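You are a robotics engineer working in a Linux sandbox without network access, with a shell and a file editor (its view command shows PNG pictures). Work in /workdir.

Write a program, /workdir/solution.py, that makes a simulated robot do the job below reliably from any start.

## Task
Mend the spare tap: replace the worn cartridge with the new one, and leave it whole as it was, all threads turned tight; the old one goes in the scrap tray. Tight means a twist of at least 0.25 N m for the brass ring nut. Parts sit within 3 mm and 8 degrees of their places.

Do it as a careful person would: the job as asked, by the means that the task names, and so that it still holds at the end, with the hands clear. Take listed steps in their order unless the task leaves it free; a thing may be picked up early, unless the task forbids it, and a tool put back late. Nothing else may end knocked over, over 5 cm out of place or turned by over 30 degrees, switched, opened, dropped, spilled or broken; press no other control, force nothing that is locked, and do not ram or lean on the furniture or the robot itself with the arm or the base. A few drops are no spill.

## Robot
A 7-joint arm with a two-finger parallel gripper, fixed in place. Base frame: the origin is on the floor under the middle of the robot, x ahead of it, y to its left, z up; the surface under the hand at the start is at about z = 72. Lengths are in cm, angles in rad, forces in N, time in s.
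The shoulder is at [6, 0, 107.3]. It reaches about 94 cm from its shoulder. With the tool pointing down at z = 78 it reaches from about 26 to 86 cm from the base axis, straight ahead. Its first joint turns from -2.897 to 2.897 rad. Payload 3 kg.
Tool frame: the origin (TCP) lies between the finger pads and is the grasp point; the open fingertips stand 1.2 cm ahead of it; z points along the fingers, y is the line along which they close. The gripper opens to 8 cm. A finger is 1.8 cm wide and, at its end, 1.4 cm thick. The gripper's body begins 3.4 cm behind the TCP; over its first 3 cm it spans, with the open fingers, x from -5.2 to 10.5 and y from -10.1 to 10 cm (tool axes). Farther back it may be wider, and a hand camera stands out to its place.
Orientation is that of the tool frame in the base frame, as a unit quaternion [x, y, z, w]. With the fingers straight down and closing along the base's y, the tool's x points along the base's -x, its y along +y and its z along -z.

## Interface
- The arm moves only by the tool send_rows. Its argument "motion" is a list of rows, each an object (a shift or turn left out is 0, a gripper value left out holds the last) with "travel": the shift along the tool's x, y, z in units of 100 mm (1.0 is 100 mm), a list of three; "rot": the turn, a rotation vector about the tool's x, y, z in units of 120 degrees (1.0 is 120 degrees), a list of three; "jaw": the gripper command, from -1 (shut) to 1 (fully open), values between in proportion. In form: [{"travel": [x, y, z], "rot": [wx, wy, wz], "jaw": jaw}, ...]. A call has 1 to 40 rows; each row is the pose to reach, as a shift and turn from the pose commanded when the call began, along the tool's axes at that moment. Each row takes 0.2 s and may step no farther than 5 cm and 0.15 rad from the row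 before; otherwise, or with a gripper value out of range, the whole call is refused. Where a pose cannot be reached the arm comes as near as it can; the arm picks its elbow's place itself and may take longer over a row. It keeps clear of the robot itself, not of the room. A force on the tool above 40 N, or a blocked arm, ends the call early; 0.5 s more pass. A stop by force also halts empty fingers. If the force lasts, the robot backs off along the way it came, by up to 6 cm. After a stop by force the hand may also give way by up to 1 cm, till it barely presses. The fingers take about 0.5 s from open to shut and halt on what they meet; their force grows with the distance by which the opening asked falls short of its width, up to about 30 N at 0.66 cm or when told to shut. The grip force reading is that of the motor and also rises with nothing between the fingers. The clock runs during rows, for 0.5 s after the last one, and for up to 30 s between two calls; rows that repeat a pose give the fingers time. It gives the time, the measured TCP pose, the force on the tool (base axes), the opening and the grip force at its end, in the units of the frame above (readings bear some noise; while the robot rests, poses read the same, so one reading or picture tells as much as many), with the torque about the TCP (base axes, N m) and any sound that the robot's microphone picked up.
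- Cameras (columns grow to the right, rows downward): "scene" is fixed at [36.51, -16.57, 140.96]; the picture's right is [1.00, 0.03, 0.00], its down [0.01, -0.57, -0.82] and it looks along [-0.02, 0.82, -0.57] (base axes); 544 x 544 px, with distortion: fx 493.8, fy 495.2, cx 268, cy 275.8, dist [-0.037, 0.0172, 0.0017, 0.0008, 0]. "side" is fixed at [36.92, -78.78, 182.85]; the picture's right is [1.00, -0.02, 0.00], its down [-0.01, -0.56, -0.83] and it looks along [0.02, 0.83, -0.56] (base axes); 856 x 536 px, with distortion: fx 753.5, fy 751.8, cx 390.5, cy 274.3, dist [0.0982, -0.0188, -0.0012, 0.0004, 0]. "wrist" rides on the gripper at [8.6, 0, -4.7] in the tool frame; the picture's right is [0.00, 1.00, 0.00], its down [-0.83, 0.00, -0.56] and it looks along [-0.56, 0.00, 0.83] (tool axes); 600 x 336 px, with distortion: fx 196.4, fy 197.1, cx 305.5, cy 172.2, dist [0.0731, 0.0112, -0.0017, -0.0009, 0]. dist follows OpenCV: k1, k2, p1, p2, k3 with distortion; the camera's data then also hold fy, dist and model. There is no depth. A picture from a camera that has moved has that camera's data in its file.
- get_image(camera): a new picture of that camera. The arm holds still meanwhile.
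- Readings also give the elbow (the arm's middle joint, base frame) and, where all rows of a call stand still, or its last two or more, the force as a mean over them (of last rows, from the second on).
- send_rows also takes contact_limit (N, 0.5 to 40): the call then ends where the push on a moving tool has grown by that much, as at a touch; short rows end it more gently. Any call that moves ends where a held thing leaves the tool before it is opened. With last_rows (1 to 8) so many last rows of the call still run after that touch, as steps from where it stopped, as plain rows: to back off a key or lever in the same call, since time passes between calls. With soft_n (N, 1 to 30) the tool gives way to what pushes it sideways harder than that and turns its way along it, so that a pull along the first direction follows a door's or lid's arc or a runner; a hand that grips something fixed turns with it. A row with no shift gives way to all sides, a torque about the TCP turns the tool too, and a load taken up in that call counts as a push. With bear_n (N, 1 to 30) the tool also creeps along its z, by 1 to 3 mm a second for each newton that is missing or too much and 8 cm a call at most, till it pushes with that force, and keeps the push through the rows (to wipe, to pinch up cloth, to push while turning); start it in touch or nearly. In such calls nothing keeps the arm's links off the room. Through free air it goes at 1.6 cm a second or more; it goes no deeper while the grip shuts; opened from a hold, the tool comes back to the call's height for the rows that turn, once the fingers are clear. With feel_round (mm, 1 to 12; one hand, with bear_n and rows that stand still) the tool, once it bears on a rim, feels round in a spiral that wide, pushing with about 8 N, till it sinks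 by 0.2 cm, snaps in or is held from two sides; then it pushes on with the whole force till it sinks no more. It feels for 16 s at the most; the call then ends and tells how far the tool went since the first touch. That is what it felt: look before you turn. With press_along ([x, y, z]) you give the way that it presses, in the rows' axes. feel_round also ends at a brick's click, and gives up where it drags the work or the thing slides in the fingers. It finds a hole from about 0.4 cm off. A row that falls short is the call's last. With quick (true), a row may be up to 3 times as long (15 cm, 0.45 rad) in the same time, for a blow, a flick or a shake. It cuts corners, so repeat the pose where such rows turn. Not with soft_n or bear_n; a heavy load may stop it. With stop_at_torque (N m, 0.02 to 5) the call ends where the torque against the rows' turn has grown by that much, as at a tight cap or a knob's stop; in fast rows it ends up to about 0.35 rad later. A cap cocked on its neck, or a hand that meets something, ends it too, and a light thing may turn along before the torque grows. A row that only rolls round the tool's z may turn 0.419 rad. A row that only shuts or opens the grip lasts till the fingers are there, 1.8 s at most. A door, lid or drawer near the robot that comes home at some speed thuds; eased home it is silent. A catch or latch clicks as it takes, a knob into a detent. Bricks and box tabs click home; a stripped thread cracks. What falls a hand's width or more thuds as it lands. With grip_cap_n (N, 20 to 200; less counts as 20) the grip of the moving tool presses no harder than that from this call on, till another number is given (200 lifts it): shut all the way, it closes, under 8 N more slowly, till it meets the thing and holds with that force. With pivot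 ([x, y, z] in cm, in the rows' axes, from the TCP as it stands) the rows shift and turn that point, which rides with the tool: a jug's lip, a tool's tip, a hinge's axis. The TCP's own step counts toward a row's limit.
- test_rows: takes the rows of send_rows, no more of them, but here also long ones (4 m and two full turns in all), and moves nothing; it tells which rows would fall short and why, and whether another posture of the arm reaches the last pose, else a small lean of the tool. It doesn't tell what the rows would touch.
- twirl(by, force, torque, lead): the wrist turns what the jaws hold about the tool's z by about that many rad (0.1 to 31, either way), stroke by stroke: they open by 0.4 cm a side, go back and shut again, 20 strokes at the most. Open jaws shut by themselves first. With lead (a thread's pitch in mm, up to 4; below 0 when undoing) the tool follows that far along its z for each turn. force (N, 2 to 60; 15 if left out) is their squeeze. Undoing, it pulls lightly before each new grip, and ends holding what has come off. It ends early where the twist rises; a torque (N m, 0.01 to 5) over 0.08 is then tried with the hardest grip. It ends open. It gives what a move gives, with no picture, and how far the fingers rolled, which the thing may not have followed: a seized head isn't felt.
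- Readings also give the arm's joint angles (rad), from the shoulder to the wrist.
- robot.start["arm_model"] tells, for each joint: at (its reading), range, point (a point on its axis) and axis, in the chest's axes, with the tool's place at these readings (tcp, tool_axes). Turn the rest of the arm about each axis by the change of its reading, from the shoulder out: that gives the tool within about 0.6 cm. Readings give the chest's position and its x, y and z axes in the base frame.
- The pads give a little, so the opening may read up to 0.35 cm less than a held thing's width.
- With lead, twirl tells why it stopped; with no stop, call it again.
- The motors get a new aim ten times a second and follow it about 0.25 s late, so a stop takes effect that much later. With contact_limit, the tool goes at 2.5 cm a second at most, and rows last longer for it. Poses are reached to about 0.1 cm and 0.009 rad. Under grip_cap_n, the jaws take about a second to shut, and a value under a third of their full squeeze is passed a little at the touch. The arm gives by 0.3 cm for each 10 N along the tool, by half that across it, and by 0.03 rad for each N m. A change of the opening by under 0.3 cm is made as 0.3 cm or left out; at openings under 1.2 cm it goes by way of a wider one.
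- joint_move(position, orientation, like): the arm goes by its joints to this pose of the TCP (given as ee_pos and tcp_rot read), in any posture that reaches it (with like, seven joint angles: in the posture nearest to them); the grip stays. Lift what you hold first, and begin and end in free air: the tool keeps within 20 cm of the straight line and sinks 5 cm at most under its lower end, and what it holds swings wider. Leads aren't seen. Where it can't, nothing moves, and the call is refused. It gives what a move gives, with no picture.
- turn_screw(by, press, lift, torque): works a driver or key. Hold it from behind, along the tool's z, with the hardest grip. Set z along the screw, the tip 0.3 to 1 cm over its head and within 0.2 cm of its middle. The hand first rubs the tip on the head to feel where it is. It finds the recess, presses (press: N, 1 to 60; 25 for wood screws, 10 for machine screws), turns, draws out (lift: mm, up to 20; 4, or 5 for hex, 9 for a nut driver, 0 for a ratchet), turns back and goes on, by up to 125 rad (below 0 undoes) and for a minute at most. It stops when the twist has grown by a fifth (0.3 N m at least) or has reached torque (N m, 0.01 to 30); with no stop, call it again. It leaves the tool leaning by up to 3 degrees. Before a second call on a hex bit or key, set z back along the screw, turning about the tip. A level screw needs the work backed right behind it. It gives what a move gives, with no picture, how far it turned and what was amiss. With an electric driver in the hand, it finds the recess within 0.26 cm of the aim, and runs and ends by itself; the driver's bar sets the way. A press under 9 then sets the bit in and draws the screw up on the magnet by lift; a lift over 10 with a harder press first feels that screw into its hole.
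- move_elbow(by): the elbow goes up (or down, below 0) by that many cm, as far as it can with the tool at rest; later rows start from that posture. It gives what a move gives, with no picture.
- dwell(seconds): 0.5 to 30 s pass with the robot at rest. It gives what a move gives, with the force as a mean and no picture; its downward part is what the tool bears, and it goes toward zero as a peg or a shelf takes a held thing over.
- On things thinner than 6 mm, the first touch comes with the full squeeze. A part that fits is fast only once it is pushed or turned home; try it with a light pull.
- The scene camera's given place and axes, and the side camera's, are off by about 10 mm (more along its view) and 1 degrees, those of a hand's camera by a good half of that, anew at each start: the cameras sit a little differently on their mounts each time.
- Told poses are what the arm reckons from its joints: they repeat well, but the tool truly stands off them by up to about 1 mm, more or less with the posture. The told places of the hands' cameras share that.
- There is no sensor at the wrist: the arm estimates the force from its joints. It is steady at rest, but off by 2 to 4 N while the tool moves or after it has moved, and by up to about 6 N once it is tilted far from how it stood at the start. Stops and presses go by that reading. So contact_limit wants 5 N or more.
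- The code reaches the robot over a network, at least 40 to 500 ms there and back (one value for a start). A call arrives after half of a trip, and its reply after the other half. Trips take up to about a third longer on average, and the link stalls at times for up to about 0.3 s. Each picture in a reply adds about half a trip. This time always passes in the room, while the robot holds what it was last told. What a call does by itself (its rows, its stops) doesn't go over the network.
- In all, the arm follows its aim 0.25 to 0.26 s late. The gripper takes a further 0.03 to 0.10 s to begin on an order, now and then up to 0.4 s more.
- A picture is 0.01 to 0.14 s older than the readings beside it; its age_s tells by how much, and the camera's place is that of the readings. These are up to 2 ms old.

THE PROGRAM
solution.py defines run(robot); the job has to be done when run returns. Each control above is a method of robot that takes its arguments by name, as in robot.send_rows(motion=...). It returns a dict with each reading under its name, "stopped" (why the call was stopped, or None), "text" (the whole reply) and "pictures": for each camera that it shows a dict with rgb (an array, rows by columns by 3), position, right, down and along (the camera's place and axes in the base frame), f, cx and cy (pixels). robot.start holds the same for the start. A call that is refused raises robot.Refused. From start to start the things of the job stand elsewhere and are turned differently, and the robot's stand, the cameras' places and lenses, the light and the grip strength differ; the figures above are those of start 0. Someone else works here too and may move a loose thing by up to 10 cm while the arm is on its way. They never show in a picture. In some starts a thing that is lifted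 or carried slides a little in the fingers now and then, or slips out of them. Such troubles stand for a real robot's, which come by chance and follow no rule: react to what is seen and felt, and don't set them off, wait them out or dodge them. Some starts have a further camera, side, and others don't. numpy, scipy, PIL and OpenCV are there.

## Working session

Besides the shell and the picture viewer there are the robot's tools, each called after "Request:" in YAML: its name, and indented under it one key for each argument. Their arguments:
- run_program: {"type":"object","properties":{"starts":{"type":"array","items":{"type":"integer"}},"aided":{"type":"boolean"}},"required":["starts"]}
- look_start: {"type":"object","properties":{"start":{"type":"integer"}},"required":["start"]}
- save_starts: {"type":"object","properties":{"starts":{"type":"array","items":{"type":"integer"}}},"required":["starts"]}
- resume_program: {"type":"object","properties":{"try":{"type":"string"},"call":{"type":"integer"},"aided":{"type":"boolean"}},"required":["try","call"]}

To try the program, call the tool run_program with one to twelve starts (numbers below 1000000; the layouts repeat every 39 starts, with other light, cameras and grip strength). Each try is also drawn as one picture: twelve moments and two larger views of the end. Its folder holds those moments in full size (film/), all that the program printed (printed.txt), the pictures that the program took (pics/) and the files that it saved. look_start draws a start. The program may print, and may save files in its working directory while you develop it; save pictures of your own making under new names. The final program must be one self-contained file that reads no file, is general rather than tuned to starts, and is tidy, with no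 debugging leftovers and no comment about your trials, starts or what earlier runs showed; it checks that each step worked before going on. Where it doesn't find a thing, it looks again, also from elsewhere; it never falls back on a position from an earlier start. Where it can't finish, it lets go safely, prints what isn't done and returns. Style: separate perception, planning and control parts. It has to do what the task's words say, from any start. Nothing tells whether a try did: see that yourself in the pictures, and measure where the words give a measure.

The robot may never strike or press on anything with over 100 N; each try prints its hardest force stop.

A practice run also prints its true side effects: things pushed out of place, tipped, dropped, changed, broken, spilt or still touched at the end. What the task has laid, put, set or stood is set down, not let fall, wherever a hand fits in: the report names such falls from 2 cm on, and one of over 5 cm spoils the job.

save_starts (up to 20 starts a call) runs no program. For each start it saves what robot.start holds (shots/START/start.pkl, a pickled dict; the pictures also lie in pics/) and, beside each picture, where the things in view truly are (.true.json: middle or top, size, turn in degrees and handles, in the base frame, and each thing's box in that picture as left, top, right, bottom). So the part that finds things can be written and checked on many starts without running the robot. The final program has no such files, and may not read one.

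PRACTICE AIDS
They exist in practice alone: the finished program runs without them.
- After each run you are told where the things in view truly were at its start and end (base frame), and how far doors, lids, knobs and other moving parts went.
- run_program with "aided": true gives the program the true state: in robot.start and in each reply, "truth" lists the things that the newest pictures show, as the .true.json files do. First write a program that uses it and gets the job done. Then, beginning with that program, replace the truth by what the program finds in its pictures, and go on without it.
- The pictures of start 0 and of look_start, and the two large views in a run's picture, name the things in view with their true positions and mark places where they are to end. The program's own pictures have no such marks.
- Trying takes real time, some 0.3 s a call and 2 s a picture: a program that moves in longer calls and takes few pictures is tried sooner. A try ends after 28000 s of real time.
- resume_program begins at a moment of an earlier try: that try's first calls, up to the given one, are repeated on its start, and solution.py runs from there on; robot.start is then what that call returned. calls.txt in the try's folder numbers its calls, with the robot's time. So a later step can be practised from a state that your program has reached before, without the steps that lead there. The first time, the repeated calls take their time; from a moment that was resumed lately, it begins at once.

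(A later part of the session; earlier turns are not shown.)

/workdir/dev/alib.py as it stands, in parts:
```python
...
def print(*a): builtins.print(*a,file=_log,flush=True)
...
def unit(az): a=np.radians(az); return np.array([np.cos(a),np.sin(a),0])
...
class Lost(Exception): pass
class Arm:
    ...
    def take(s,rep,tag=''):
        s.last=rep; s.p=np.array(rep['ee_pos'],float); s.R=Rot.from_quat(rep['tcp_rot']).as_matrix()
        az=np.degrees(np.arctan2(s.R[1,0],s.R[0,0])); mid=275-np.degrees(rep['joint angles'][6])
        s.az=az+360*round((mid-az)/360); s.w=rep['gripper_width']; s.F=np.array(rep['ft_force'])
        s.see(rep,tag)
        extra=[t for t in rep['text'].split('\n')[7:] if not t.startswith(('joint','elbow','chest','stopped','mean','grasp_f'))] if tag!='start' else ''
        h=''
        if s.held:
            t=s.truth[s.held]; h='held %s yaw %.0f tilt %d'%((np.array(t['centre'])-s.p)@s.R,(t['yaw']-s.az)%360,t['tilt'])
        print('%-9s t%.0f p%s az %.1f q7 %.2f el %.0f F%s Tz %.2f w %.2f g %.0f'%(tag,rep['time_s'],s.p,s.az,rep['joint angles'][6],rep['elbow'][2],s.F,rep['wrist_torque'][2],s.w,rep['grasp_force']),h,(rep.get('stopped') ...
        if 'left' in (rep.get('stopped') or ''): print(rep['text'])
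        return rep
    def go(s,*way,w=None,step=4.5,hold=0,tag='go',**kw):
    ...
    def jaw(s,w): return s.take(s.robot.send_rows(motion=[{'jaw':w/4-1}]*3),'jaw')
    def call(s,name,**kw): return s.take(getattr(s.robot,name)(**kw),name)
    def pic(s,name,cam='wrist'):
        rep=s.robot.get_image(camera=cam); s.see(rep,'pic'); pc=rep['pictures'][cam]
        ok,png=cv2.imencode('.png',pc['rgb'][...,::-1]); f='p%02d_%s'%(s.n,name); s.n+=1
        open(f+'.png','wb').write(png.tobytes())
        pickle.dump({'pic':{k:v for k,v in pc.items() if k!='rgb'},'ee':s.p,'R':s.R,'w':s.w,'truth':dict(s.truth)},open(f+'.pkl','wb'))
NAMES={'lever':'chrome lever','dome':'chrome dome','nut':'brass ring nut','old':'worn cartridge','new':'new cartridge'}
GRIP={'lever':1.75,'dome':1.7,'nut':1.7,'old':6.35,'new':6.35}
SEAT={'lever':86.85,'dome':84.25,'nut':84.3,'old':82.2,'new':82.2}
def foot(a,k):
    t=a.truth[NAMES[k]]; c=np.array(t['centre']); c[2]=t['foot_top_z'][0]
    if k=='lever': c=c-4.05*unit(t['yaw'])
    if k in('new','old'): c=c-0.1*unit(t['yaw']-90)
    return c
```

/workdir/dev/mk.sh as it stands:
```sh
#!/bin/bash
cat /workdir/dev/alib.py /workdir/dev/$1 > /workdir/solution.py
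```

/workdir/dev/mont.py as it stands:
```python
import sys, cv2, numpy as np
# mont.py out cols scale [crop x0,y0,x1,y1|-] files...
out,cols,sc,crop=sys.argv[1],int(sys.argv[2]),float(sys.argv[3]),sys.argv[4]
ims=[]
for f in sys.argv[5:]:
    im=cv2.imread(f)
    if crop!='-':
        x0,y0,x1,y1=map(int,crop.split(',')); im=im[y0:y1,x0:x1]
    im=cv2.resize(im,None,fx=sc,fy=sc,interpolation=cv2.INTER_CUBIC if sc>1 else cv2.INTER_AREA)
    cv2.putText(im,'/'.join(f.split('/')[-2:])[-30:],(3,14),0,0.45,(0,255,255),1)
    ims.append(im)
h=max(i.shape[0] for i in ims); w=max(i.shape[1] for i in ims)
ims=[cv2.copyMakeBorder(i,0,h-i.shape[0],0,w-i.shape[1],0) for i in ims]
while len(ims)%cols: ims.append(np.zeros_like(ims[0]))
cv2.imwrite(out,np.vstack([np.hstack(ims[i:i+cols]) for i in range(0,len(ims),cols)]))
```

View /workdir/v/m.png

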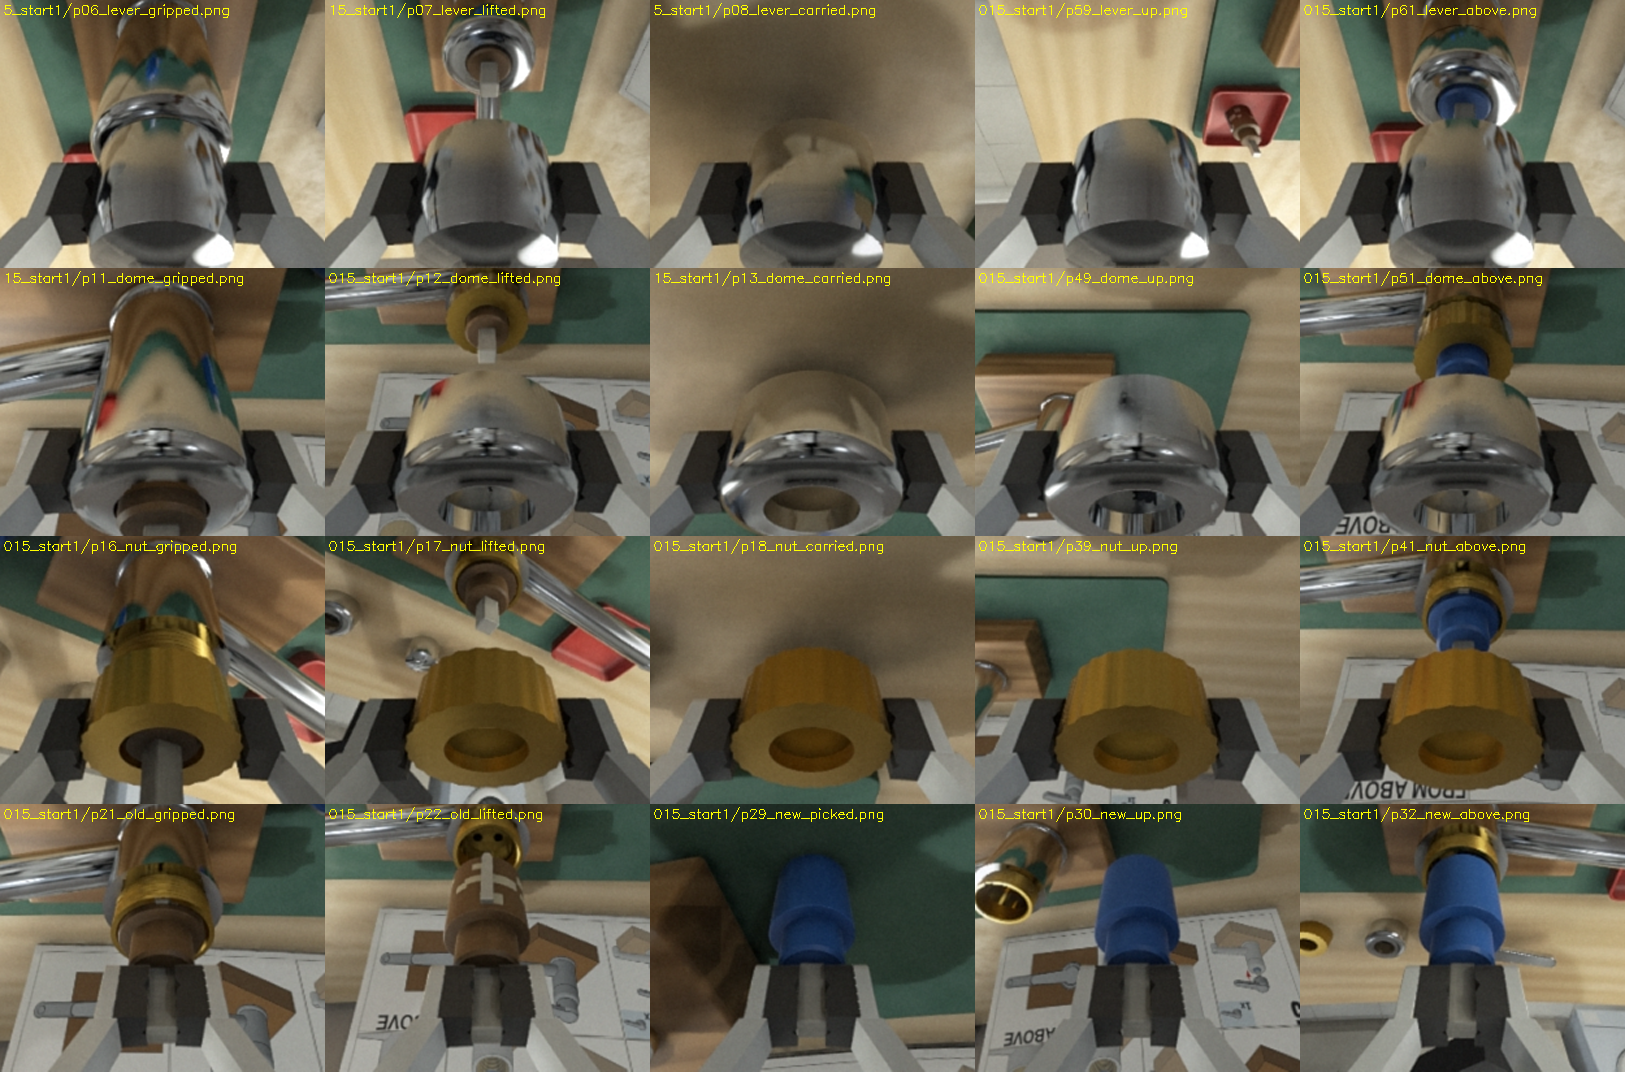

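```bash
cd /workdir; python3 - <<'EOF'
s=open('dev/alib.py').read()
s=s.replace("            t=s.truth[s.held]; h=","            t=s.truth[s.held]; cur=np.r_[(np.array(t['centre'])-s.p)@s.R,t['tilt']/12]\n            if getattr(s,'prev',None) is not None and s.w<5.6 and np.abs(cur-s.prev).max()>0.22: print('   !! SLID',s.held,cur-s.prev,tag)\n            s.prev=cur if rep['grasp_force']>10 else None\n            h=")
s=s.replace("        h=''\n","        h=''\n        if not s.held: s.prev=None\n")
s=s.replace("        if 'left' in (rep.get('stopped') or ''): print(rep['text'])\n","")
open('dev/alib.py','w').write(s)
EOF
cat > dev/a2.py <<'EOF'
def run(robot):
    a=Arm(robot)
    try: job(a); builtins.print('done')
    except Lost:
        print('LOST',a.held,a.p,a.truth[a.held]); k=a.held; a.held=None
        a.call('dwell',seconds=3); a.jaw(8); a.go((np.r_[a.p[:2],100],None)); a.pic('lost'); a.pic('lost','scene'); print('LOST at rest',a.truth[k])
def job(a):
    c=foot(a,'dome')*[1,1,0]; U,V=unit(-45),unit(45)
    P=lambda u,v,z:c+u*U+v*V+z*Z
    a.go((P(2,-8,105),225)); a.pic('survey')
    a.go((P(0,-8,95),225)); a.pic('survey')
    a.go((P(0,-2,101),225),(P(-3,0,101),315)); a.pic('survey')
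    a.go((P(0,0,100),225)); a.pic('survey')
    a.go((P(0,0,100),135)); a.pic('survey')
    def axis():
        t=a.truth.get('spare tap')
        return (np.array(t['centre'])-5.25*unit(t['yaw']))*[1,1,0] if t else c
    def dy(): return a.truth['spare tap']['yaw']+45 if 'spare tap' in a.truth else 0
    park={'lever':(2,-21),'dome':(-10,-20),'nut':(-20,-20)}
    def stroke(da,lead=0,step=15,tag='stroke',dz=0,**kw):
        n=int(np.ceil(abs(da)/step)); rows=[{'travel':[0,0,(dz-lead*da/360)*i/n/10],'rot':[0,0,-da*i/n/120]} for i in range(1,n+1)]
        return a.take(a.robot.send_rows(motion=rows,**kw),tag)
    def off(k,az):
        a.go((axis()+96*Z,az),w=8); a.go((axis()+(SEAT[k]+GRIP[k]+4)*Z,az)); a.pic(k+'_on_tap')
        a.go((axis()+(SEAT[k]+GRIP[k])*Z,az),step=1,hold=1,w=4 if k=='old' else 8)
        a.held=NAMES[k]; a.jaw(0)
        if k=='nut':
            for i in range(7):
                room=np.degrees(a.last['joint angles'][6]+3.5)
                stroke(min(room,290),0.2); print('nut',a.truth[NAMES[k]]['foot_top_z'],'tap yaw',dy())
                if i>=3:
                    z=a.p[2]; r=a.go((a.p+0.8*Z,None),step=0.1,contact_limit=6,tag='try')
                    if not r['stopped']: break
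                a.jaw(6.5); stroke(-np.degrees(1.9-a.last['joint angles'][6]),step=22); a.jaw(0)
        else:
            a.go((a.p+0.9*Z,None),step=0.3,tag='pull')
        a.go((np.r_[a.p[:2],94],None),step=2,tag='lift'); a.pic(k+'_lifted')
    def put(k,xy,z,az):
        a.go((np.r_[xy[:2],94],az),(np.r_[xy[:2],z+GRIP[k]+1.5],az),tag='carry',step=3)
        a.go((np.r_[xy[:2],z+GRIP[k]-1.5],az),step=0.4,contact_limit=6,tag='set')
        a.jaw(4 if k=='old' else 8); a.held=None
        a.go((a.p+6*Z,None)); a.pic(k+'_parked'); a.go((np.r_[a.p[:2],96],None))
    def pick(k,az):
        for i in range(3):
            f=foot(a,k); a.go((np.r_[f[:2],96],az),w=8); a.pic(k+'_far')
            f=foot(a,k); a.go((f+(GRIP[k]+6)*Z,az)); a.pic(k+'_near')
            if np.linalg.norm(f-foot(a,k))>0.3: a.go((np.r_[a.p[:2],96],None)); continue
            if k=='lever': az=135+a.truth[NAMES[k]]['yaw']+45
            a.go((f+(GRIP[k]+2.5)*Z,az),step=2); a.pic(k+'_close')
            if np.linalg.norm(f-foot(a,k))>0.3: a.go((np.r_[a.p[:2],96],None)); continue
            a.go((f+GRIP[k]*Z,az),step=1,hold=1)
            if np.linalg.norm(f-foot(a,k))>0.3: a.go((np.r_[a.p[:2],96],None)); continue
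            break
        a.held=NAMES[k]; a.jaw(0); a.pic(k+'_picked')
        a.go((np.r_[a.p[:2],94.5],None),tag='lift',step=3)
    def fit(k,az,z):
        az+=dy()
        a.go((axis()+94.5*Z,az),tag='carry',step=3); a.pic(k+'_over')
        off=(foot(a,k)-a.p)*[1,1,0]; off*=np.linalg.norm(off)>0.15; t=axis()-off
        a.go((t+z*Z,az),step=1)
        home=SEAT[k]+(a.p-foot(a,k))[2]+(0.6 if k=='nut' else 0)
        a.go((t+(home-0.6)*Z,az),step=0.4,contact_limit=6,tag='insert')
        if a.p[2]>home+0.4:
            a.take(a.robot.send_rows(motion=[{}]*3,bear_n=8,feel_round=4),'FEEL')
        if a.p[2]>home+0.4: print('BLOCKED',k); raise Lost()
        if k!='nut':
            r=a.take(a.robot.send_rows(motion=[{}]*10,bear_n=15 if k=='new' else 30,soft_n=3),'BEAR'); print(a.truth[NAMES[k]])
            if k!='new' and 'heard' not in r['text']:
                print('NOSNAP',k)
                for i in range(3): a.go((a.p-0.2*Z,None),step=0.1,hold=2,tag='PUSH')
    def leave(k):
        a.jaw(8); a.held=None; a.go((np.r_[a.p[:2],93.5],None)); a.pic(k+'_fitted'); print(a.truth[NAMES[k]]); a.go((np.r_[a.p[:2],96],None))
    off('lever',135); put('lever',P(*park['lever'],0),72,135)
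    off('dome',225); put('dome',P(*park['dome'],0),72,225)
    off('nut',135); put('nut',P(*park['nut'],0),72,300)
    off('old',225+dy()); put('old',np.array(a.truth['floor']['top']),73.4,225)
    rib=a.truth[NAMES['new']]['yaw']-90
    opts=[(rib+90*k-135)%360+135 for k in range(4)]; az=min(opts,key=lambda z:abs(z-190)); fz=(az-rib+225-130)%360+130
    print('rib',rib,'az',az,'fit',fz)
    pick('new',az); fit('new',fz,92.5); leave('new')
    pick('nut',300); fit('nut',300,91.5); a.jaw(6)
    for i in range(4):
        r=a.call('twirl',by=12,force=15,lead=2,torque=0.35); print(a.truth[NAMES['nut']],'tap yaw',dy())
        if r['stopped']: break
    a.go((np.r_[a.p[:2],86.1],300)); base=[]
    for i in range(8): base.append(stroke(-3,tag='base')['wrist_torque'][2])
    stroke(24); a.jaw(0); a.go((a.p-0.35*Z,None),hold=1); T=[]; Y=[]
    for i in range(8): T.append(stroke(-3,tag='tight')['wrist_torque'][2]); Y.append((a.truth[NAMES['nut']]['yaw'],dy()))
    print('TORQUE',np.array(base),np.array(T)-base,Y,a.last['grasp_force'])
    leave('nut')
    for k,az,z in[('dome',225,91.5),('lever',135,91.7)]:
        pick(k,az); fit(k,az,z); leave(k)
    a.go((P(0,-8,105),225)); a.pic('end'); print(a.truth)
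EOF
dev/mk.sh a2.py
```

```text
(no output)
```

Request:
run_program:
  starts: [7,8,9,10,11,12,13,14,15,16,17,18]
  aided: true

```text
start 7: the program ran to its end; ended at 353 s after 185 calls; force stops 0; side effects: none; picture: runs/020_start7/film.png
truly, at the start (base frame, cm): new cartridge middle [38.8, 58.7, 76.5], turned 113.0 degrees; chrome dome middle [51.3, 49.9, 85.5], turned -45.0 degrees; chrome lever middle [54.1, 47.0, 89.0], turned -45.0 degrees; scrap tray top [62.2, 30.4, 73.4], turned -45.0 degrees
truly, at the end (base frame, cm): new cartridge middle [51.1, 49.8, 85.7], turned -45.0 degrees; chrome dome middle [51.1, 49.9, 85.5], turned -45.0 degrees; chrome lever middle [54.0, 47.1, 89.0], turned -44.0 degrees; worn cartridge middle [62.3, 30.5, 76.9], turned -45.0 degrees; scrap tray top [62.2, 30.4, 73.4], turned -45.0 degrees; spare tap middle [54.8, 46.2, 79.3], turned -45.0 degrees; green work board middle [52.7, 48.4, 72.5], turned -45.0 degrees; scrap tray middle [62.2, 30.4, 74.1], turned -45.0 degrees; tap leaflet middle [67.1, 70.0, 85.3], turned -45.0 degrees
done

start 8: the program ran to its end; ended at 163 s after 104 calls; force stops 0; side effects: none; picture: runs/020_start8/film.png
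truly, at the start (base frame, cm): new cartridge middle [34.3, 54.0, 76.5], turned -5.0 degrees; chrome dome middle [47.7, 46.3, 85.5], turned -45.0 degrees; chrome lever middle [50.6, 43.4, 89.0], turned -45.0 degrees; scrap tray top [58.7, 26.9, 73.4], turned -45.0 degrees; spare tap middle [51.4, 42.6, 79.3], turned -45.0 degrees; green work board middle [49.1, 44.9, 72.5], turned -45.0 degrees
truly, at the end (base frame, cm): new cartridge middle [34.2, 54.1, 76.5], turned -5.0 degrees; brass ring nut middle [19.5, 46.6, 73.0], turned 103.0 degrees; chrome dome middle [26.5, 39.2, 73.3], turned -45.0 degrees; chrome lever middle [37.2, 27.1, 74.2], turned -45.0 degrees; worn cartridge middle [58.6, 26.8, 76.9], turned -45.0 degrees; scrap tray top [58.7, 26.9, 73.4], turned -45.0 degrees; spare tap middle [51.4, 42.6, 79.3], turned -45.0 degrees; green work board middle [49.1, 44.9, 72.5], turned -45.0 degrees; tap leaflet middle [64.4, 64.3, 85.3], turned -42.0 degrees

start 9: the program ran to its end; ended at 414 s after 185 calls; force stops 1, the hardest at 40 N; side effects: none; picture: runs/020_start9/film.png
truly, at the start (base frame, cm): new cartridge middle [28.7, 63.0, 76.5], turned -17.0 degrees; chrome dome middle [40.7, 53.4, 85.5], turned -45.0 degrees; chrome lever middle [43.5, 50.5, 89.0], turned -45.0 degrees; scrap tray top [51.6, 33.9, 73.4], turned -45.0 degrees; spare tap middle [44.4, 49.7, 79.3], turned -45.0 degrees; green work board middle [42.1, 52.0, 72.5], turned -45.0 degrees; scrap tray middle [51.6, 33.9, 74.1], turned -45.0 degrees
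truly, at the end (base frame, cm): new cartridge middle [40.5, 53.5, 85.7], turned -48.0 degrees; chrome dome middle [40.5, 53.6, 85.5], turned -47.0 degrees; chrome lever middle [43.3, 50.6, 89.0], turned -48.0 degrees; worn cartridge middle [51.6, 34.0, 76.9], turned -44.0 degrees; scrap tray top [51.6, 34.0, 73.4], turned -45.0 degrees; spare tap middle [44.1, 49.7, 79.3], turned -47.0 degrees; green work board middle [42.1, 52.0, 72.5], turned -45.0 degrees; scrap tray middle [51.6, 34.0, 74.1], turned -45.0 degrees; tap leaflet middle [56.0, 75.6, 85.3], turned -39.0 degrees
done

start 10: the program ran to its end; ended at 105 s after 63 calls; force stops 0; side effects: none; picture: runs/020_start10/film.png
truly, at the start (base frame, cm): new cartridge middle [44.9, 64.6, 76.5], turned -5.0 degrees; chrome dome middle [58.3, 56.9, 85.5], turned -45.0 degrees; chrome lever middle [61.2, 54.0, 89.0], turned -45.0 degrees; scrap tray top [69.3, 37.5, 73.4], turned -45.0 degrees
truly, at the end (base frame, cm): new cartridge middle [44.9, 64.6, 76.5], turned -5.0 degrees; brass ring nut middle [58.3, 56.9, 85.8], turned 40.0 degrees; chrome dome middle [37.2, 49.9, 73.3], turned -44.0 degrees; chrome lever middle [48.2, 38.3, 74.2], turned -37.0 degrees; worn cartridge middle [58.2, 56.9, 85.7], turned -44.0 degrees; scrap tray top [69.3, 37.5, 73.4], turned -45.0 degrees; spare tap middle [62.0, 53.2, 79.3], turned -45.0 degrees; green work board middle [59.7, 55.5, 72.5], turned -45.0 degrees; tap leaflet middle [81.1, 73.8, 85.3], turned -40.0 degrees; scrap tray middle [69.3, 37.5, 74.1], turned -45.0 degrees

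start 11: the program ran to its end; ended at 32 s after 24 calls; force stops 0; side effects: none; picture: runs/020_start11/film.png
truly, at the start (base frame, cm): new cartridge middle [32.5, 72.8, 76.5], turned 130.0 degrees; chrome dome middle [44.2, 64.0, 85.5], turned -45.0 degrees; chrome lever middle [47.1, 61.1, 89.0], turned -45.0 degrees; scrap tray top [55.2, 44.5, 73.4], turned -45.0 degrees
truly, at the end (base frame, cm): new cartridge middle [32.5, 72.8, 76.5], turned 130.0 degrees; chrome dome middle [44.2, 64.0, 85.5], turned -45.0 degrees; chrome lever middle [26.2, 35.5, 73.7], turned -55.0 degrees; worn cartridge middle [44.1, 63.9, 85.7], turned -45.0 degrees; scrap tray top [55.2, 44.5, 73.4], turned -45.0 degrees; spare tap middle [47.9, 60.3, 79.3], turned -45.0 degrees; green work board middle [45.6, 62.6, 72.5], turned -45.0 degrees; scrap tray middle [55.2, 44.5, 74.1], turned -45.0 degrees

start 12: the program ran to its end; ended at 393 s after 179 calls; force stops 0; side effects: none; picture: runs/020_start12/film.png
truly, at the start (base frame, cm): new cartridge middle [26.0, 72.7, 76.5], turned -3.0 degrees; chrome dome middle [40.7, 60.5, 85.5], turned -45.0 degrees; chrome lever middle [43.5, 57.6, 89.0], turned -45.0 degrees; scrap tray top [51.6, 41.0, 73.4], turned -45.0 degrees
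truly, at the end (base frame, cm): new cartridge middle [40.2, 60.6, 85.7], turned -53.0 degrees; chrome dome middle [40.2, 60.7, 85.5], turned -53.0 degrees; chrome lever middle [42.7, 57.5, 89.0], turned -52.0 degrees; worn cartridge middle [51.7, 40.9, 76.9], turned -45.0 degrees; scrap tray top [51.6, 41.0, 73.4], turned -45.0 degrees; spare tap middle [43.4, 56.5, 79.3], turned -53.0 degrees; green work board middle [42.1, 59.0, 72.5], turned -45.0 degrees; scrap tray middle [51.6, 41.0, 74.1], turned -45.0 degrees; tap leaflet middle [60.0, 79.4, 85.3], turned -40.0 degrees
done

start 13: the program ran to its end; ended at 363 s after 184 calls; force stops 1, the hardest at 40 N; side effects: none; picture: runs/020_start13/film.png
truly, at the start (base frame, cm): new cartridge middle [38.1, 67.2, 76.5], turned 118.0 degrees; chrome dome middle [51.3, 56.9, 85.5], turned -45.0 degrees; chrome lever middle [54.1, 54.0, 89.0], turned -45.0 degrees; scrap tray top [62.2, 37.5, 73.4], turned -45.0 degrees
truly, at the end (base frame, cm): new cartridge middle [51.1, 57.0, 85.7], turned -46.0 degrees; chrome dome middle [51.1, 57.1, 85.5], turned -48.0 degrees; chrome lever middle [53.9, 54.2, 89.0], turned -47.0 degrees; worn cartridge middle [62.1, 37.4, 76.9], turned -45.0 degrees; scrap tray top [62.2, 37.5, 73.4], turned -45.0 degrees; spare tap middle [54.7, 53.3, 79.3], turned -47.0 degrees; green work board middle [52.7, 55.5, 72.5], turned -45.0 degrees; scrap tray middle [62.2, 37.5, 74.1], turned -45.0 degrees; tap leaflet middle [68.1, 79.6, 85.3], turned -39.0 degrees
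done

start 14: the program ran to its end; ended at 183 s after 94 calls; force stops 0; side effects: none; picture: runs/020_start14/film.png
truly, at the start (base frame, cm): new cartridge middle [25.8, 78.6, 76.5], turned -149.0 degrees; chrome dome middle [40.7, 67.5, 85.5], turned -45.0 degrees; chrome lever middle [43.5, 64.7, 89.0], turned -45.0 degrees; scrap tray top [51.6, 48.1, 73.4], turned -45.0 degrees
truly, at the end (base frame, cm): new cartridge middle [25.8, 78.6, 76.5], turned -149.0 degrees; brass ring nut middle [12.6, 67.5, 73.0], turned -104.0 degrees; chrome dome middle [19.6, 60.4, 73.3], turned -45.0 degrees; chrome lever middle [30.2, 48.4, 74.2], turned -45.0 degrees; worn cartridge middle [51.6, 48.0, 76.9], turned -45.0 degrees; scrap tray top [51.6, 48.1, 73.4], turned -45.0 degrees; spare tap middle [44.4, 63.8, 79.3], turned -45.0 degrees; green work board middle [42.1, 66.1, 72.5], turned -45.0 degrees; tap leaflet middle [60.4, 89.1, 85.3], turned -43.0 degrees; scrap tray middle [51.6, 48.1, 74.1], turned -45.0 degrees

start 15: the program ran to its end; ended at 418 s after 183 calls; force stops 0; side effects: none; picture: runs/020_start15/film.png
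truly, at the start (base frame, cm): new cartridge middle [34.3, 68.1, 76.5], turned -5.0 degrees; chrome dome middle [47.7, 60.5, 85.5], turned -45.0 degrees; chrome lever middle [50.6, 57.6, 89.0], turned -45.0 degrees; scrap tray top [58.7, 41.0, 73.4], turned -45.0 degrees
truly, at the end (base frame, cm): new cartridge middle [47.4, 60.7, 85.7], turned -44.0 degrees; chrome dome middle [47.4, 60.8, 85.5], turned -46.0 degrees; chrome lever middle [50.3, 57.9, 89.0], turned -45.0 degrees; worn cartridge middle [58.8, 41.0, 76.9], turned -45.0 degrees; scrap tray top [58.7, 41.0, 73.4], turned -45.0 degrees; spare tap middle [51.1, 57.1, 79.3], turned -45.0 degrees; green work board middle [49.2, 59.0, 72.5], turned -45.0 degrees; scrap tray middle [58.7, 41.0, 74.1], turned -45.0 degrees; tap leaflet middle [72.2, 78.4, 85.3], turned -44.0 degrees
done

start 16: the program ran to its end; ended at 334 s after 179 calls; force stops 0; side effects: none; picture: runs/020_start16/film.png
truly, at the start (base frame, cm): new cartridge middle [30.8, 71.7, 76.5], turned -5.0 degrees; chrome dome middle [44.2, 64.0, 85.5], turned -45.0 degrees; chrome lever middle [47.1, 61.1, 89.0], turned -45.0 degrees; scrap tray top [55.2, 44.5, 73.4], turned -45.0 degrees
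truly, at the end (base frame, cm): new cartridge middle [44.1, 64.1, 85.7], turned -45.0 degrees; chrome dome middle [44.1, 64.1, 85.5], turned -44.0 degrees; chrome lever middle [47.1, 61.3, 89.0], turned -44.0 degrees; worn cartridge middle [55.2, 44.5, 76.9], turned -45.0 degrees; scrap tray top [55.2, 44.6, 73.4], turned -45.0 degrees; spare tap middle [47.8, 60.4, 79.3], turned -45.0 degrees; green work board middle [45.6, 62.6, 72.5], turned -45.0 degrees; scrap tray middle [55.2, 44.6, 74.1], turned -45.0 degrees; tap leaflet middle [58.5, 87.5, 85.3], turned -42.0 degrees
done

start 17: the program ran to its end; ended at 368 s after 179 calls; force stops 0; side effects: none; picture: runs/020_start17/film.png
truly, at the start (base frame, cm): new cartridge middle [44.9, 64.6, 76.5], turned -5.0 degrees; chrome dome middle [58.3, 56.9, 85.5], turned -45.0 degrees; chrome lever middle [61.2, 54.0, 89.0], turned -45.0 degrees; scrap tray top [69.3, 37.5, 73.4], turned -45.0 degrees
truly, at the end (base frame, cm): new cartridge middle [58.1, 57.2, 85.7], turned -47.0 degrees; chrome dome middle [58.2, 57.2, 85.5], turned -39.0 degrees; chrome lever middle [61.0, 54.2, 89.0], turned -47.0 degrees; worn cartridge middle [69.3, 37.5, 76.9], turned -45.0 degrees; scrap tray top [69.3, 37.5, 73.4], turned -45.0 degrees; spare tap middle [61.8, 53.3, 79.3], turned -47.0 degrees; green work board middle [59.8, 55.5, 72.5], turned -45.0 degrees; scrap tray middle [69.3, 37.5, 74.1], turned -45.0 degrees; tap leaflet middle [82.7, 68.6, 85.3], turned -51.0 degrees
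done

start 18: the program ran to its end; ended at 413 s after 180 calls; force stops 0; side effects: none; picture: runs/020_start18/film.png
truly, at the start (base frame, cm): new cartridge middle [41.4, 68.1, 76.5], turned -5.0 degrees; chrome dome middle [54.8, 60.5, 85.5], turned -45.0 degrees; chrome lever middle [57.7, 57.6, 89.0], turned -45.0 degrees; scrap tray top [65.8, 41.0, 73.4], turned -45.0 degrees
truly, at the end (base frame, cm): new cartridge middle [54.7, 60.6, 85.7], turned -48.0 degrees; chrome dome middle [54.7, 60.7, 85.5], turned -47.0 degrees; chrome lever middle [57.5, 57.7, 89.0], turned -47.0 degrees; worn cartridge middle [65.7, 40.9, 76.9], turned -45.0 degrees; scrap tray top [65.8, 41.0, 73.4], turned -45.0 degrees; spare tap middle [58.2, 56.8, 79.3], turned -47.0 degrees; green work board middle [56.2, 59.0, 72.5], turned -45.0 degrees; scrap tray middle [65.8, 41.0, 74.1], turned -45.0 degrees; tap leaflet middle [74.3, 80.8, 85.3], turned -49.0 degrees
done
```

```bash
cd /workdir; for d in runs/020_*; do echo == $d; grep -E "MOVED|LOST|SLID|BLOCKED|NOSNAP|TORQUE|Error|^PUSH" $d/log.txt | cut -c1-290;  grep -c "heard: snap" $d/log.txt; done
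```

```text
== runs/020_start10
   !! SLID chrome lever [-0.    0.08  0.82  0.  ] pull
   !! SLID chrome lever [-0.03  0.53  0.47  0.5 ] carry
   !! SLID chrome lever [ 0.02 -0.01 -0.47 -0.42] set
   !! SLID brass ring nut [ 0.05 -0.07  7.34  0.  ] lift
LOST brass ring nut [58.27 56.79 93.79] {'name': 'brass ring nut', 'centre': [58.3, 56.9, 85.8], 'size': [4.9, 4.9, 1.9], 'yaw': 40.0, 'tilt': 0, 'foot_top_z': [84.9, 86.8]}
LOST at rest {'name': 'brass ring nut', 'centre': [58.3, 56.9, 85.8], 'size': [4.9, 4.9, 1.9], 'yaw': 40.0, 'tilt': 0, 'foot_top_z': [84.9, 86.8]}
0
== runs/020_start11
   !! SLID chrome lever [ -1.5  -11.17  12.8    7.92] carry
LOST chrome lever [30.73 47.86 86.41] {'name': 'chrome lever', 'centre': [26.6, 36.0, 74.0], 'size': [12.5, 4.4, 4.3], 'yaw': -56.0, 'tilt': 95, 'foot_top_z': [71.4, 76.7]}
   !! MOVED chrome lever [-0.4 -0.5 -0.3] yaw -56.0 -55.0 tilt 90 during dwell tcp [30.73 47.86 86.42]
LOST at rest {'name': 'chrome lever', 'centre': [26.2, 35.5, 73.7], 'size': [12.5, 4.4, 4.3], 'yaw': -55.0, 'tilt': 90, 'foot_top_z': [70.7, 76.7]}
0
== runs/020_start12
   !! MOVED spare tap [-0.5 -0.1  0. ] yaw -45.0 -51.0 tilt 0 during twirl tcp [40.47 60.6  85.87]
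TORQUE [ 0.02 -0.03 -0.11 -0.03 -0.1   0.03  0.01 -0.02] [ 0.42  0.45  0.43  0.3   0.22 -0.18  0.09  0.87] [(174.0, -6.0), (174.0, -6.0), (174.0, -6.0), (174.0, -6.0), (174.0, -6.0), (174.0, -6.0), (174.0, -6.0), (174.0, -6.0)] 33.5
   !! MOVED spare tap [-0.4 -0.1  0. ] yaw -51.0 -53.0 tilt 0 during jaw tcp [40.5  60.85 85.75]
2
== runs/020_start13
   !! SLID brass ring nut [-0.02  0.22 -0.01  0.  ] stroke
   !! SLID brass ring nut [ 0.24 -0.08  0.04  0.  ] carry
   !! MOVED new cartridge [0.6 0.2 0. ] yaw 118.0 118.0 tilt 0 during go tcp [38.01 67.18 85.32]
   !! MOVED new cartridge [4.6 1.4 0. ] yaw 118.0 119.0 tilt 0 during pic tcp [38.01 67.18 85.32]
   !! MOVED new cartridge [1.3 0.4 0. ] yaw 119.0 120.0 tilt 0 during go tcp [37.98 67.07 95.9 ]
   !! SLID new cartridge [-0.06  0.27 -0.01  0.  ] carry
TORQUE [-0.14 -0.14 -0.12 -0.04 -0.07 -0.08 -0.18 -0.18] [0.38 0.29 0.05 0.42 0.51 0.69 1.02 1.08] [(-115.0, -1.0), (-115.0, -1.0), (-115.0, -1.0), (-117.0, -1.0), (-119.0, -1.0), (-121.0, -1.0), (-123.0, -2.0), (-125.0, -2.0)] 39.2
2
== runs/020_start14
   !! SLID new cartridge [-0.16  0.24  9.09  0.  ] lift
LOST new cartridge [25.68 78.01 92.74] {'name': 'new cartridge', 'centre': [25.8, 78.6, 76.5], 'size': [3.5, 3.7, 6.9], 'yaw': -149.0, 'tilt': 0, 'foot_top_z': [73.0, 79.9]}
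LOST at rest {'name': 'new cartridge', 'centre': [25.8, 78.6, 76.5], 'size': [3.5, 3.7, 6.9], 'yaw': -149.0, 'tilt': 0, 'foot_top_z': [73.0, 79.9]}
0
== runs/020_start15
TORQUE [ 0.06  0.05 -0.09 -0.07  0.11  0.12  0.06  0.01] [0.32 0.33 0.15 0.16 0.62 0.69 0.78 0.76] [(-119.0, 0.0), (-119.0, 0.0), (-119.0, 0.0), (-119.0, 0.0), (-119.0, 0.0), (-121.0, 0.0), (-123.0, 0.0), (-123.0, 0.0)] 35.6
   !! SLID chrome dome [ 0.08 -0.01 -0.26  0.  ] BEAR
3
== runs/020_start16
TORQUE [ 0.01  0.    0.08 -0.01 -0.04 -0.06 -0.14  0.01] [0.32 0.33 0.11 0.02 0.   0.87 1.04 0.69] [(-121.0, 0.0), (-121.0, 0.0), (-121.0, 0.0), (-121.0, 0.0), (-121.0, 0.0), (-121.0, 0.0), (-122.0, 0.0), (-122.0, 0.0)] 32.8
2
== runs/020_start17
TORQUE [-0.01  0.02  0.04 -0.05  0.04  0.06  0.1   0.09] [1.03 0.98 0.72 0.72 0.49 0.58 0.47 0.36] [(-106.0, -1.0), (-106.0, -1.0), (-106.0, -1.0), (-107.0, -2.0), (-107.0, -2.0), (-107.0, -2.0), (-107.0, -2.0), (-107.0, -2.0)] 32.1
   !! SLID chrome dome [ 0.05 -0.02 -0.24  0.  ] BEAR
2
== runs/020_start18
TORQUE [-0.05  0.09  0.14  0.07  0.03 -0.16 -0.04 -0.08] [0.59 0.51 0.92 0.77 0.81 0.92 0.58 0.55] [(-106.0, 0.0), (-109.0, -1.0), (-111.0, -1.0), (-112.0, -1.0), (-112.0, -2.0), (-113.0, -2.0), (-113.0, -2.0), (-113.0, -2.0)] 36.4
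2
== runs/020_start7
   !! MOVED brass ring nut [-0.3  0.7  0. ] yaw -106.0 -106.0 tilt 0 during go tcp [22.93 49.71 79.69]
   !! MOVED brass ring nut [-2.1  4.1  0. ] yaw -106.0 -101.0 tilt 1 during pic tcp [22.93 49.71 79.69]
   !! MOVED brass ring nut [-1.9  3.9  0. ] yaw -101.0 -102.0 tilt 0 during go tcp [23.18 49.68 96.02]
TORQUE [ 0.01 -0.05  0.02  0.03  0.08  0.04  0.08  0.02] [0.29 0.24 0.04 0.02 0.68 0.8  0.77 0.87] [(-119.0, 0.0), (-119.0, 0.0), (-119.0, 0.0), (-119.0, 0.0), (-119.0, 0.0), (-121.0, 0.0), (-122.0, 0.0), (-122.0, 0.0)] 37.6
2
== runs/020_start8
   !! SLID new cartridge [ 0.04  0.1   8.49 -0.08] lift
LOST new cartridge [34.32 54.11 87.74] {'name': 'new cartridge', 'centre': [34.2, 54.1, 76.5], 'size': [3.5, 3.7, 6.9], 'yaw': -5.0, 'tilt': 0, 'foot_top_z': [73.0, 79.9]}
LOST at rest {'name': 'new cartridge', 'centre': [34.2, 54.1, 76.5], 'size': [3.5, 3.7, 6.9], 'yaw': -5.0, 'tilt': 0, 'foot_top_z': [73.0, 79.9]}
0
== runs/020_start9
   !! MOVED brass ring nut [-2.1  4.3  0. ] yaw -121.0 -123.0 tilt 1 during go tcp [12.4  53.47 79.71]
   !! MOVED brass ring nut [-0.6  1.3  0. ] yaw -123.0 -122.0 tilt 0 during pic tcp [12.4  53.47 79.71]
TORQUE [-0.04  0.05  0.01  0.07  0.07 -0.02 -0.06 -0.07] [ 0.65 -0.23  0.78  0.93  0.97  0.99  0.74  0.6 ] [(-137.0, -1.0), (-137.0, -1.0), (-139.0, -1.0), (-141.0, -1.0), (-143.0, -1.0), (-144.0, -1.0), (-144.0, -2.0), (-144.0, -2.0)] 36.7
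2
```

```bash
cd /workdir; f(){ sed 's/q7.*F\[/F[/; s/stopped in row \([0-9]*\): the force on the tool changed.*/STOP\1/; s/the tool went since the first touch/went/; s/Tz [-0-9.]* //' | cut -c1-190; }; grep -B3 -A5 "SLID chrome lever \[-0\. " runs/020_start10/log.txt | f; grep -B4 "SLID brass" runs/020_start10/log.txt | f;grep -A1 "SLID brass" runs/020_start10/log.txt | f; echo; for s in 8 14 11; do grep -B3 -A1 "SLID" runs/020_start$s/log.txt | f; echo; done; grep -h -B1 -A1 -E "stopped in row [0-9]*: (the force on the tool [^c]|[^ti])" runs/020_start{9,13}/log.txt | f; grep -h -E "^BEAR" runs/020_start{9,13,15}/log.txt | f
```

```text
go        t15 p[58.28 56.9  92.52] az 135.1 F[-0.4  2.3 -0.9] w 8.00 g 0   
go        t17 p[58.29 56.91 88.62] az 135.1 F[0.3 2.1 0. ] w 8.00 g 0   
jaw       t18 p[58.3  56.91 88.61] az 135.1 F[0.3 2.  0.2] w 4.39 g 42 held [-4.11 -0.01 -0.39] yaw 180 tilt 0  
   !! SLID chrome lever [-0.    0.08  0.82  0.  ] pull
pull      t20 p[58.34 56.95 89.53] az 135.1 F[-0.8 -0.1 -0.7] w 4.33 g 40 held [-4.11  0.07  0.42] yaw 181 tilt 0  ['heard: pop']
lift      t21 p[58.29 56.91 93.96] az 135.1 F[-1.1  2.  -2.2] w 4.33 g 41 held [-4.04  0.07  0.47] yaw 181 tilt 0  
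   !! SLID chrome lever [-0.03  0.53  0.47  0.5 ] carry
carry     t25 p[44.8  40.75 75.25] az 135.1 F[-1.4  1.1  0.8] w 4.31 g 39 held [-4.07  0.59  0.94] yaw 188 tilt 6  
   !! SLID chrome lever [ 0.02 -0.01 -0.47 -0.42] set
jaw       t90 p[58.3  56.87 86.4 ] az 132.2 F[ 1.1  2.4 -0.3] w 4.81 g 42 held [0.02 0.02 0.7 ] yaw 334 tilt 0  
stroke    t95 p[58.26 56.88 86.53] az 422.5 F[ 0.6  3.5 -1.3] w 4.81 g 42 held [0.04 0.03 0.73] yaw 334 tilt 0  
nut [84.9, 86.8] tap yaw 0.0
try       t97 p[58.26 56.88 87.35] az 422.3 F[ 0.3  2.9 -2.6] w 4.81 g 41 held [0.04 0.02 0.65] yaw 335 tilt 0  
   !! SLID brass ring nut [ 0.05 -0.07  7.34  0.  ] lift
   !! SLID brass ring nut [ 0.05 -0.07  7.34  0.  ] lift
lift      t98 p[58.27 56.79 93.79] az 422.3 F[-1.4  1.9 -2.1] w 0.00 g 32 held [ 0.08 -0.04  7.99] yaw 338 tilt 0 stopped in row 4: the held thing left the tool; th 

go        t152 p[34.24 54.07 81.84] az 175.2 F[-0.5  2.   1.2] w 8.00 g 0   
go        t154 p[34.36 54.11 79.25] az 175.2 F[-0.8  1.1 -0.5] w 8.00 g 0   
jaw       t155 p[34.36 54.11 79.25] az 174.7 F[ 0.1  1.3 -0.8] w 0.84 g 38 held [ 0.04 -0.11  2.75] yaw 180 tilt 1  
   !! SLID new cartridge [ 0.04  0.1   8.49 -0.08] lift
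lift      t157 p[34.32 54.11 87.74] az 174.7 F[ 0.   1.5 -0.4] w 0.00 g 21 held [ 0.07 -0.02 11.24] yaw 180 tilt 0 stopped in row 4: the held thing left the tool; th 

go        t168 p[25.86 78.36 85.4 ] az 211.2 F[ 0.1 -0.8 -0.8] w 8.01 g 0   ['out of reach, approached as far as the arm can: row 1 (row 1: the arm is stretched; short by 1.8 cm and 0.017 ra
go        t170 p[25.78 78.26 83.6 ] az 211.2 F[ 0.6 -0.9  0.1] w 8.01 g 0   ['out of reach, approached as far as the arm can: row 3 (row 3: the arm is stretched; short by 0.9 cm and 0.0 rad)
jaw       t172 p[25.78 78.28 83.65] az 211.2 F[ 0.5 -1.1  0.3] w 0.00 g 17 held [-0.19  0.22  7.15] yaw 360 tilt 0  
   !! SLID new cartridge [-0.16  0.24  9.09  0.  ] lift
lift      t174 p[25.68 78.01 92.74] az 211.2 F[-1.  -1.3 -0.6] w 0.00 g 17 held [-0.35  0.46 16.24] yaw 360 tilt 0  ['out of reach, approached as far as the arm can: row 4 (row 4: the arm is

jaw       t19 p[44.2  63.98 88.61] az 135.3 F[-0.1  0.2 -3.2] w 4.37 g 43 held [-4.09 -0.01 -0.36] yaw 180 tilt 0  
pull      t21 p[44.17 63.99 89.48] az 135.2 F[ 0.1  1.4 -6.4] w 4.37 g 43 held [-4.04 -0.06 -0.35] yaw 180 tilt 1  ['heard: pop']
lift      t22 p[44.17 63.97 94.03] az 135.3 F[-0.2  2.5 -4.8] w 4.37 g 44 held [-4.03 -0.05 -0.34] yaw 180 tilt 0  
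   !! SLID chrome lever [ -1.5  -11.17  12.8    7.92] carry
carry     t25 p[30.73 47.86 86.41] az 134.8 F[-0.3  1.  -0.4] w 0.00 g 33 held [ -5.53 -11.22  12.46] yaw 169 tilt 95 stopped in row 11: the held thing left the tool; t ['heard: thud']

tight     t320 p[40.61 53.41 86.17] az 298.5 F[-2.4 -7.6  9.8] w 4.68 g 36 held [-0.08 -0.03  0.97] yaw 284 tilt 0  
tight     t321 p[40.59 53.42 86.18] az 297.6 F[ 0.3 -1.3  1. ] w 4.68 g 36 held [-0.06 -0.05  0.98] yaw 285 tilt 0 stopped in row 1: the force on the tool passed its ['stops so far: 1, the h
tight     t322 p[40.58 53.43 86.19] az 295.9 F[ 0.4 -4.   1.9] w 4.68 g 36 held [-0.05 -0.05  0.99] yaw 285 tilt 0  ['stops so far: 1, the hardest at 40 N']
--
{'name': 'chrome dome', 'centre': [51.1, 57.1, 85.5], 'size': [5.5, 5.5, 2.6], 'yaw': -48.0, 'tilt': 0, 'foot_top_z': [84.2, 86.8]}
jaw       t332 p[50.96 57.27 85.92] az 222.7 F[ 2.2 -0.5 -0.8] w 6.08 g 0 held [ 0.02 -0.22  0.42] yaw 89 tilt 0 stopped in row 1: the force on the tool passed its ['stops so far: 1, the har
go        t333 p[50.98 57.16 93.37] az 222.7 F[ 1.8 -1.7 -1.2] w 6.08 g 0   ['stops so far: 1, the hardest at 40 N']
BEAR      t176 p[40.7  53.32 88.51] az 134.8 F[ 0.  -3.  15.1] w 0.83 g 37 held [ 0.05 -0.1   2.91] yaw 180 tilt 0  
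BEAR      t356 p[40.58 53.58 85.8 ] az 223.0 F[ 0.5 -0.8 27.9] w 5.44 g 37 held [-0.03  0.    0.3 ] yaw 90 tilt 0  ['heard: snap', 'stops so far: 1, the hardest at 40 N']
BEAR      t404 p[40.47 53.56 88.51] az 132.5 F[-0.3 -3.7 29.7] w 4.39 g 37 held [-4.03  0.02 -0.5 ] yaw 180 tilt 0  ['heard: snap', 'stops so far: 1, the hardest at 40 N']
BEAR      t166 p[51.13 56.97 88.47] az 405.0 F[-1.4 -1.1 14.3] w 0.82 g 43 held [-0.08  0.19  2.87] yaw 271 tilt 0  
BEAR      t329 p[50.94 57.21 85.8 ] az 222.7 F[-2.6 -4.  29.7] w 5.42 g 42 held [-0.04 -0.19  0.3 ] yaw 89 tilt 0  ['heard: snap']
BEAR      t355 p[51.11 57.18 88.53] az 132.9 F[-1.9 -2.7 28.7] w 4.37 g 43 held [-4.08  0.02 -0.47] yaw 180 tilt 0  ['heard: snap', 'stops so far: 1, the hardest at 40 N']
BEAR      t186 p[47.53 60.68 88.54] az 136.4 F[ 0.7 -0.8 15.3] w 0.83 g 38 held [ 0.03 -0.05  2.94] yaw 181 tilt 0  
BEAR      t362 p[47.56 60.95 85.7 ] az 224.7 F[-0.2 -0.9 29.6] w 5.44 g 38 held [ 0.15 -0.07  0.2 ] yaw 89 tilt 0  ['heard: snap']
BEAR      t409 p[47.46 60.68 88.58] az 134.7 F[-0.3 -0.1 27.7] w 4.37 g 38 held [-3.97  0.07 -0.45] yaw 180 tilt 0  ['heard: snap']
```

```bash
cd /workdir; python3 dev/mont.py v/m.png 3 1 - $(ls runs/015_start2/p*_lost.png | head -1) $(ls runs/020_start11/p*_lost.png | head -1) runs/015_start3/p*_end.png $(for k in lever_far lever_near lever_close dome_far dome_near dome_close nut_far nut_near nut_close; do ls runs/020_start7/p*_$k.png | head -1; done)
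```

```text
(no output)
```

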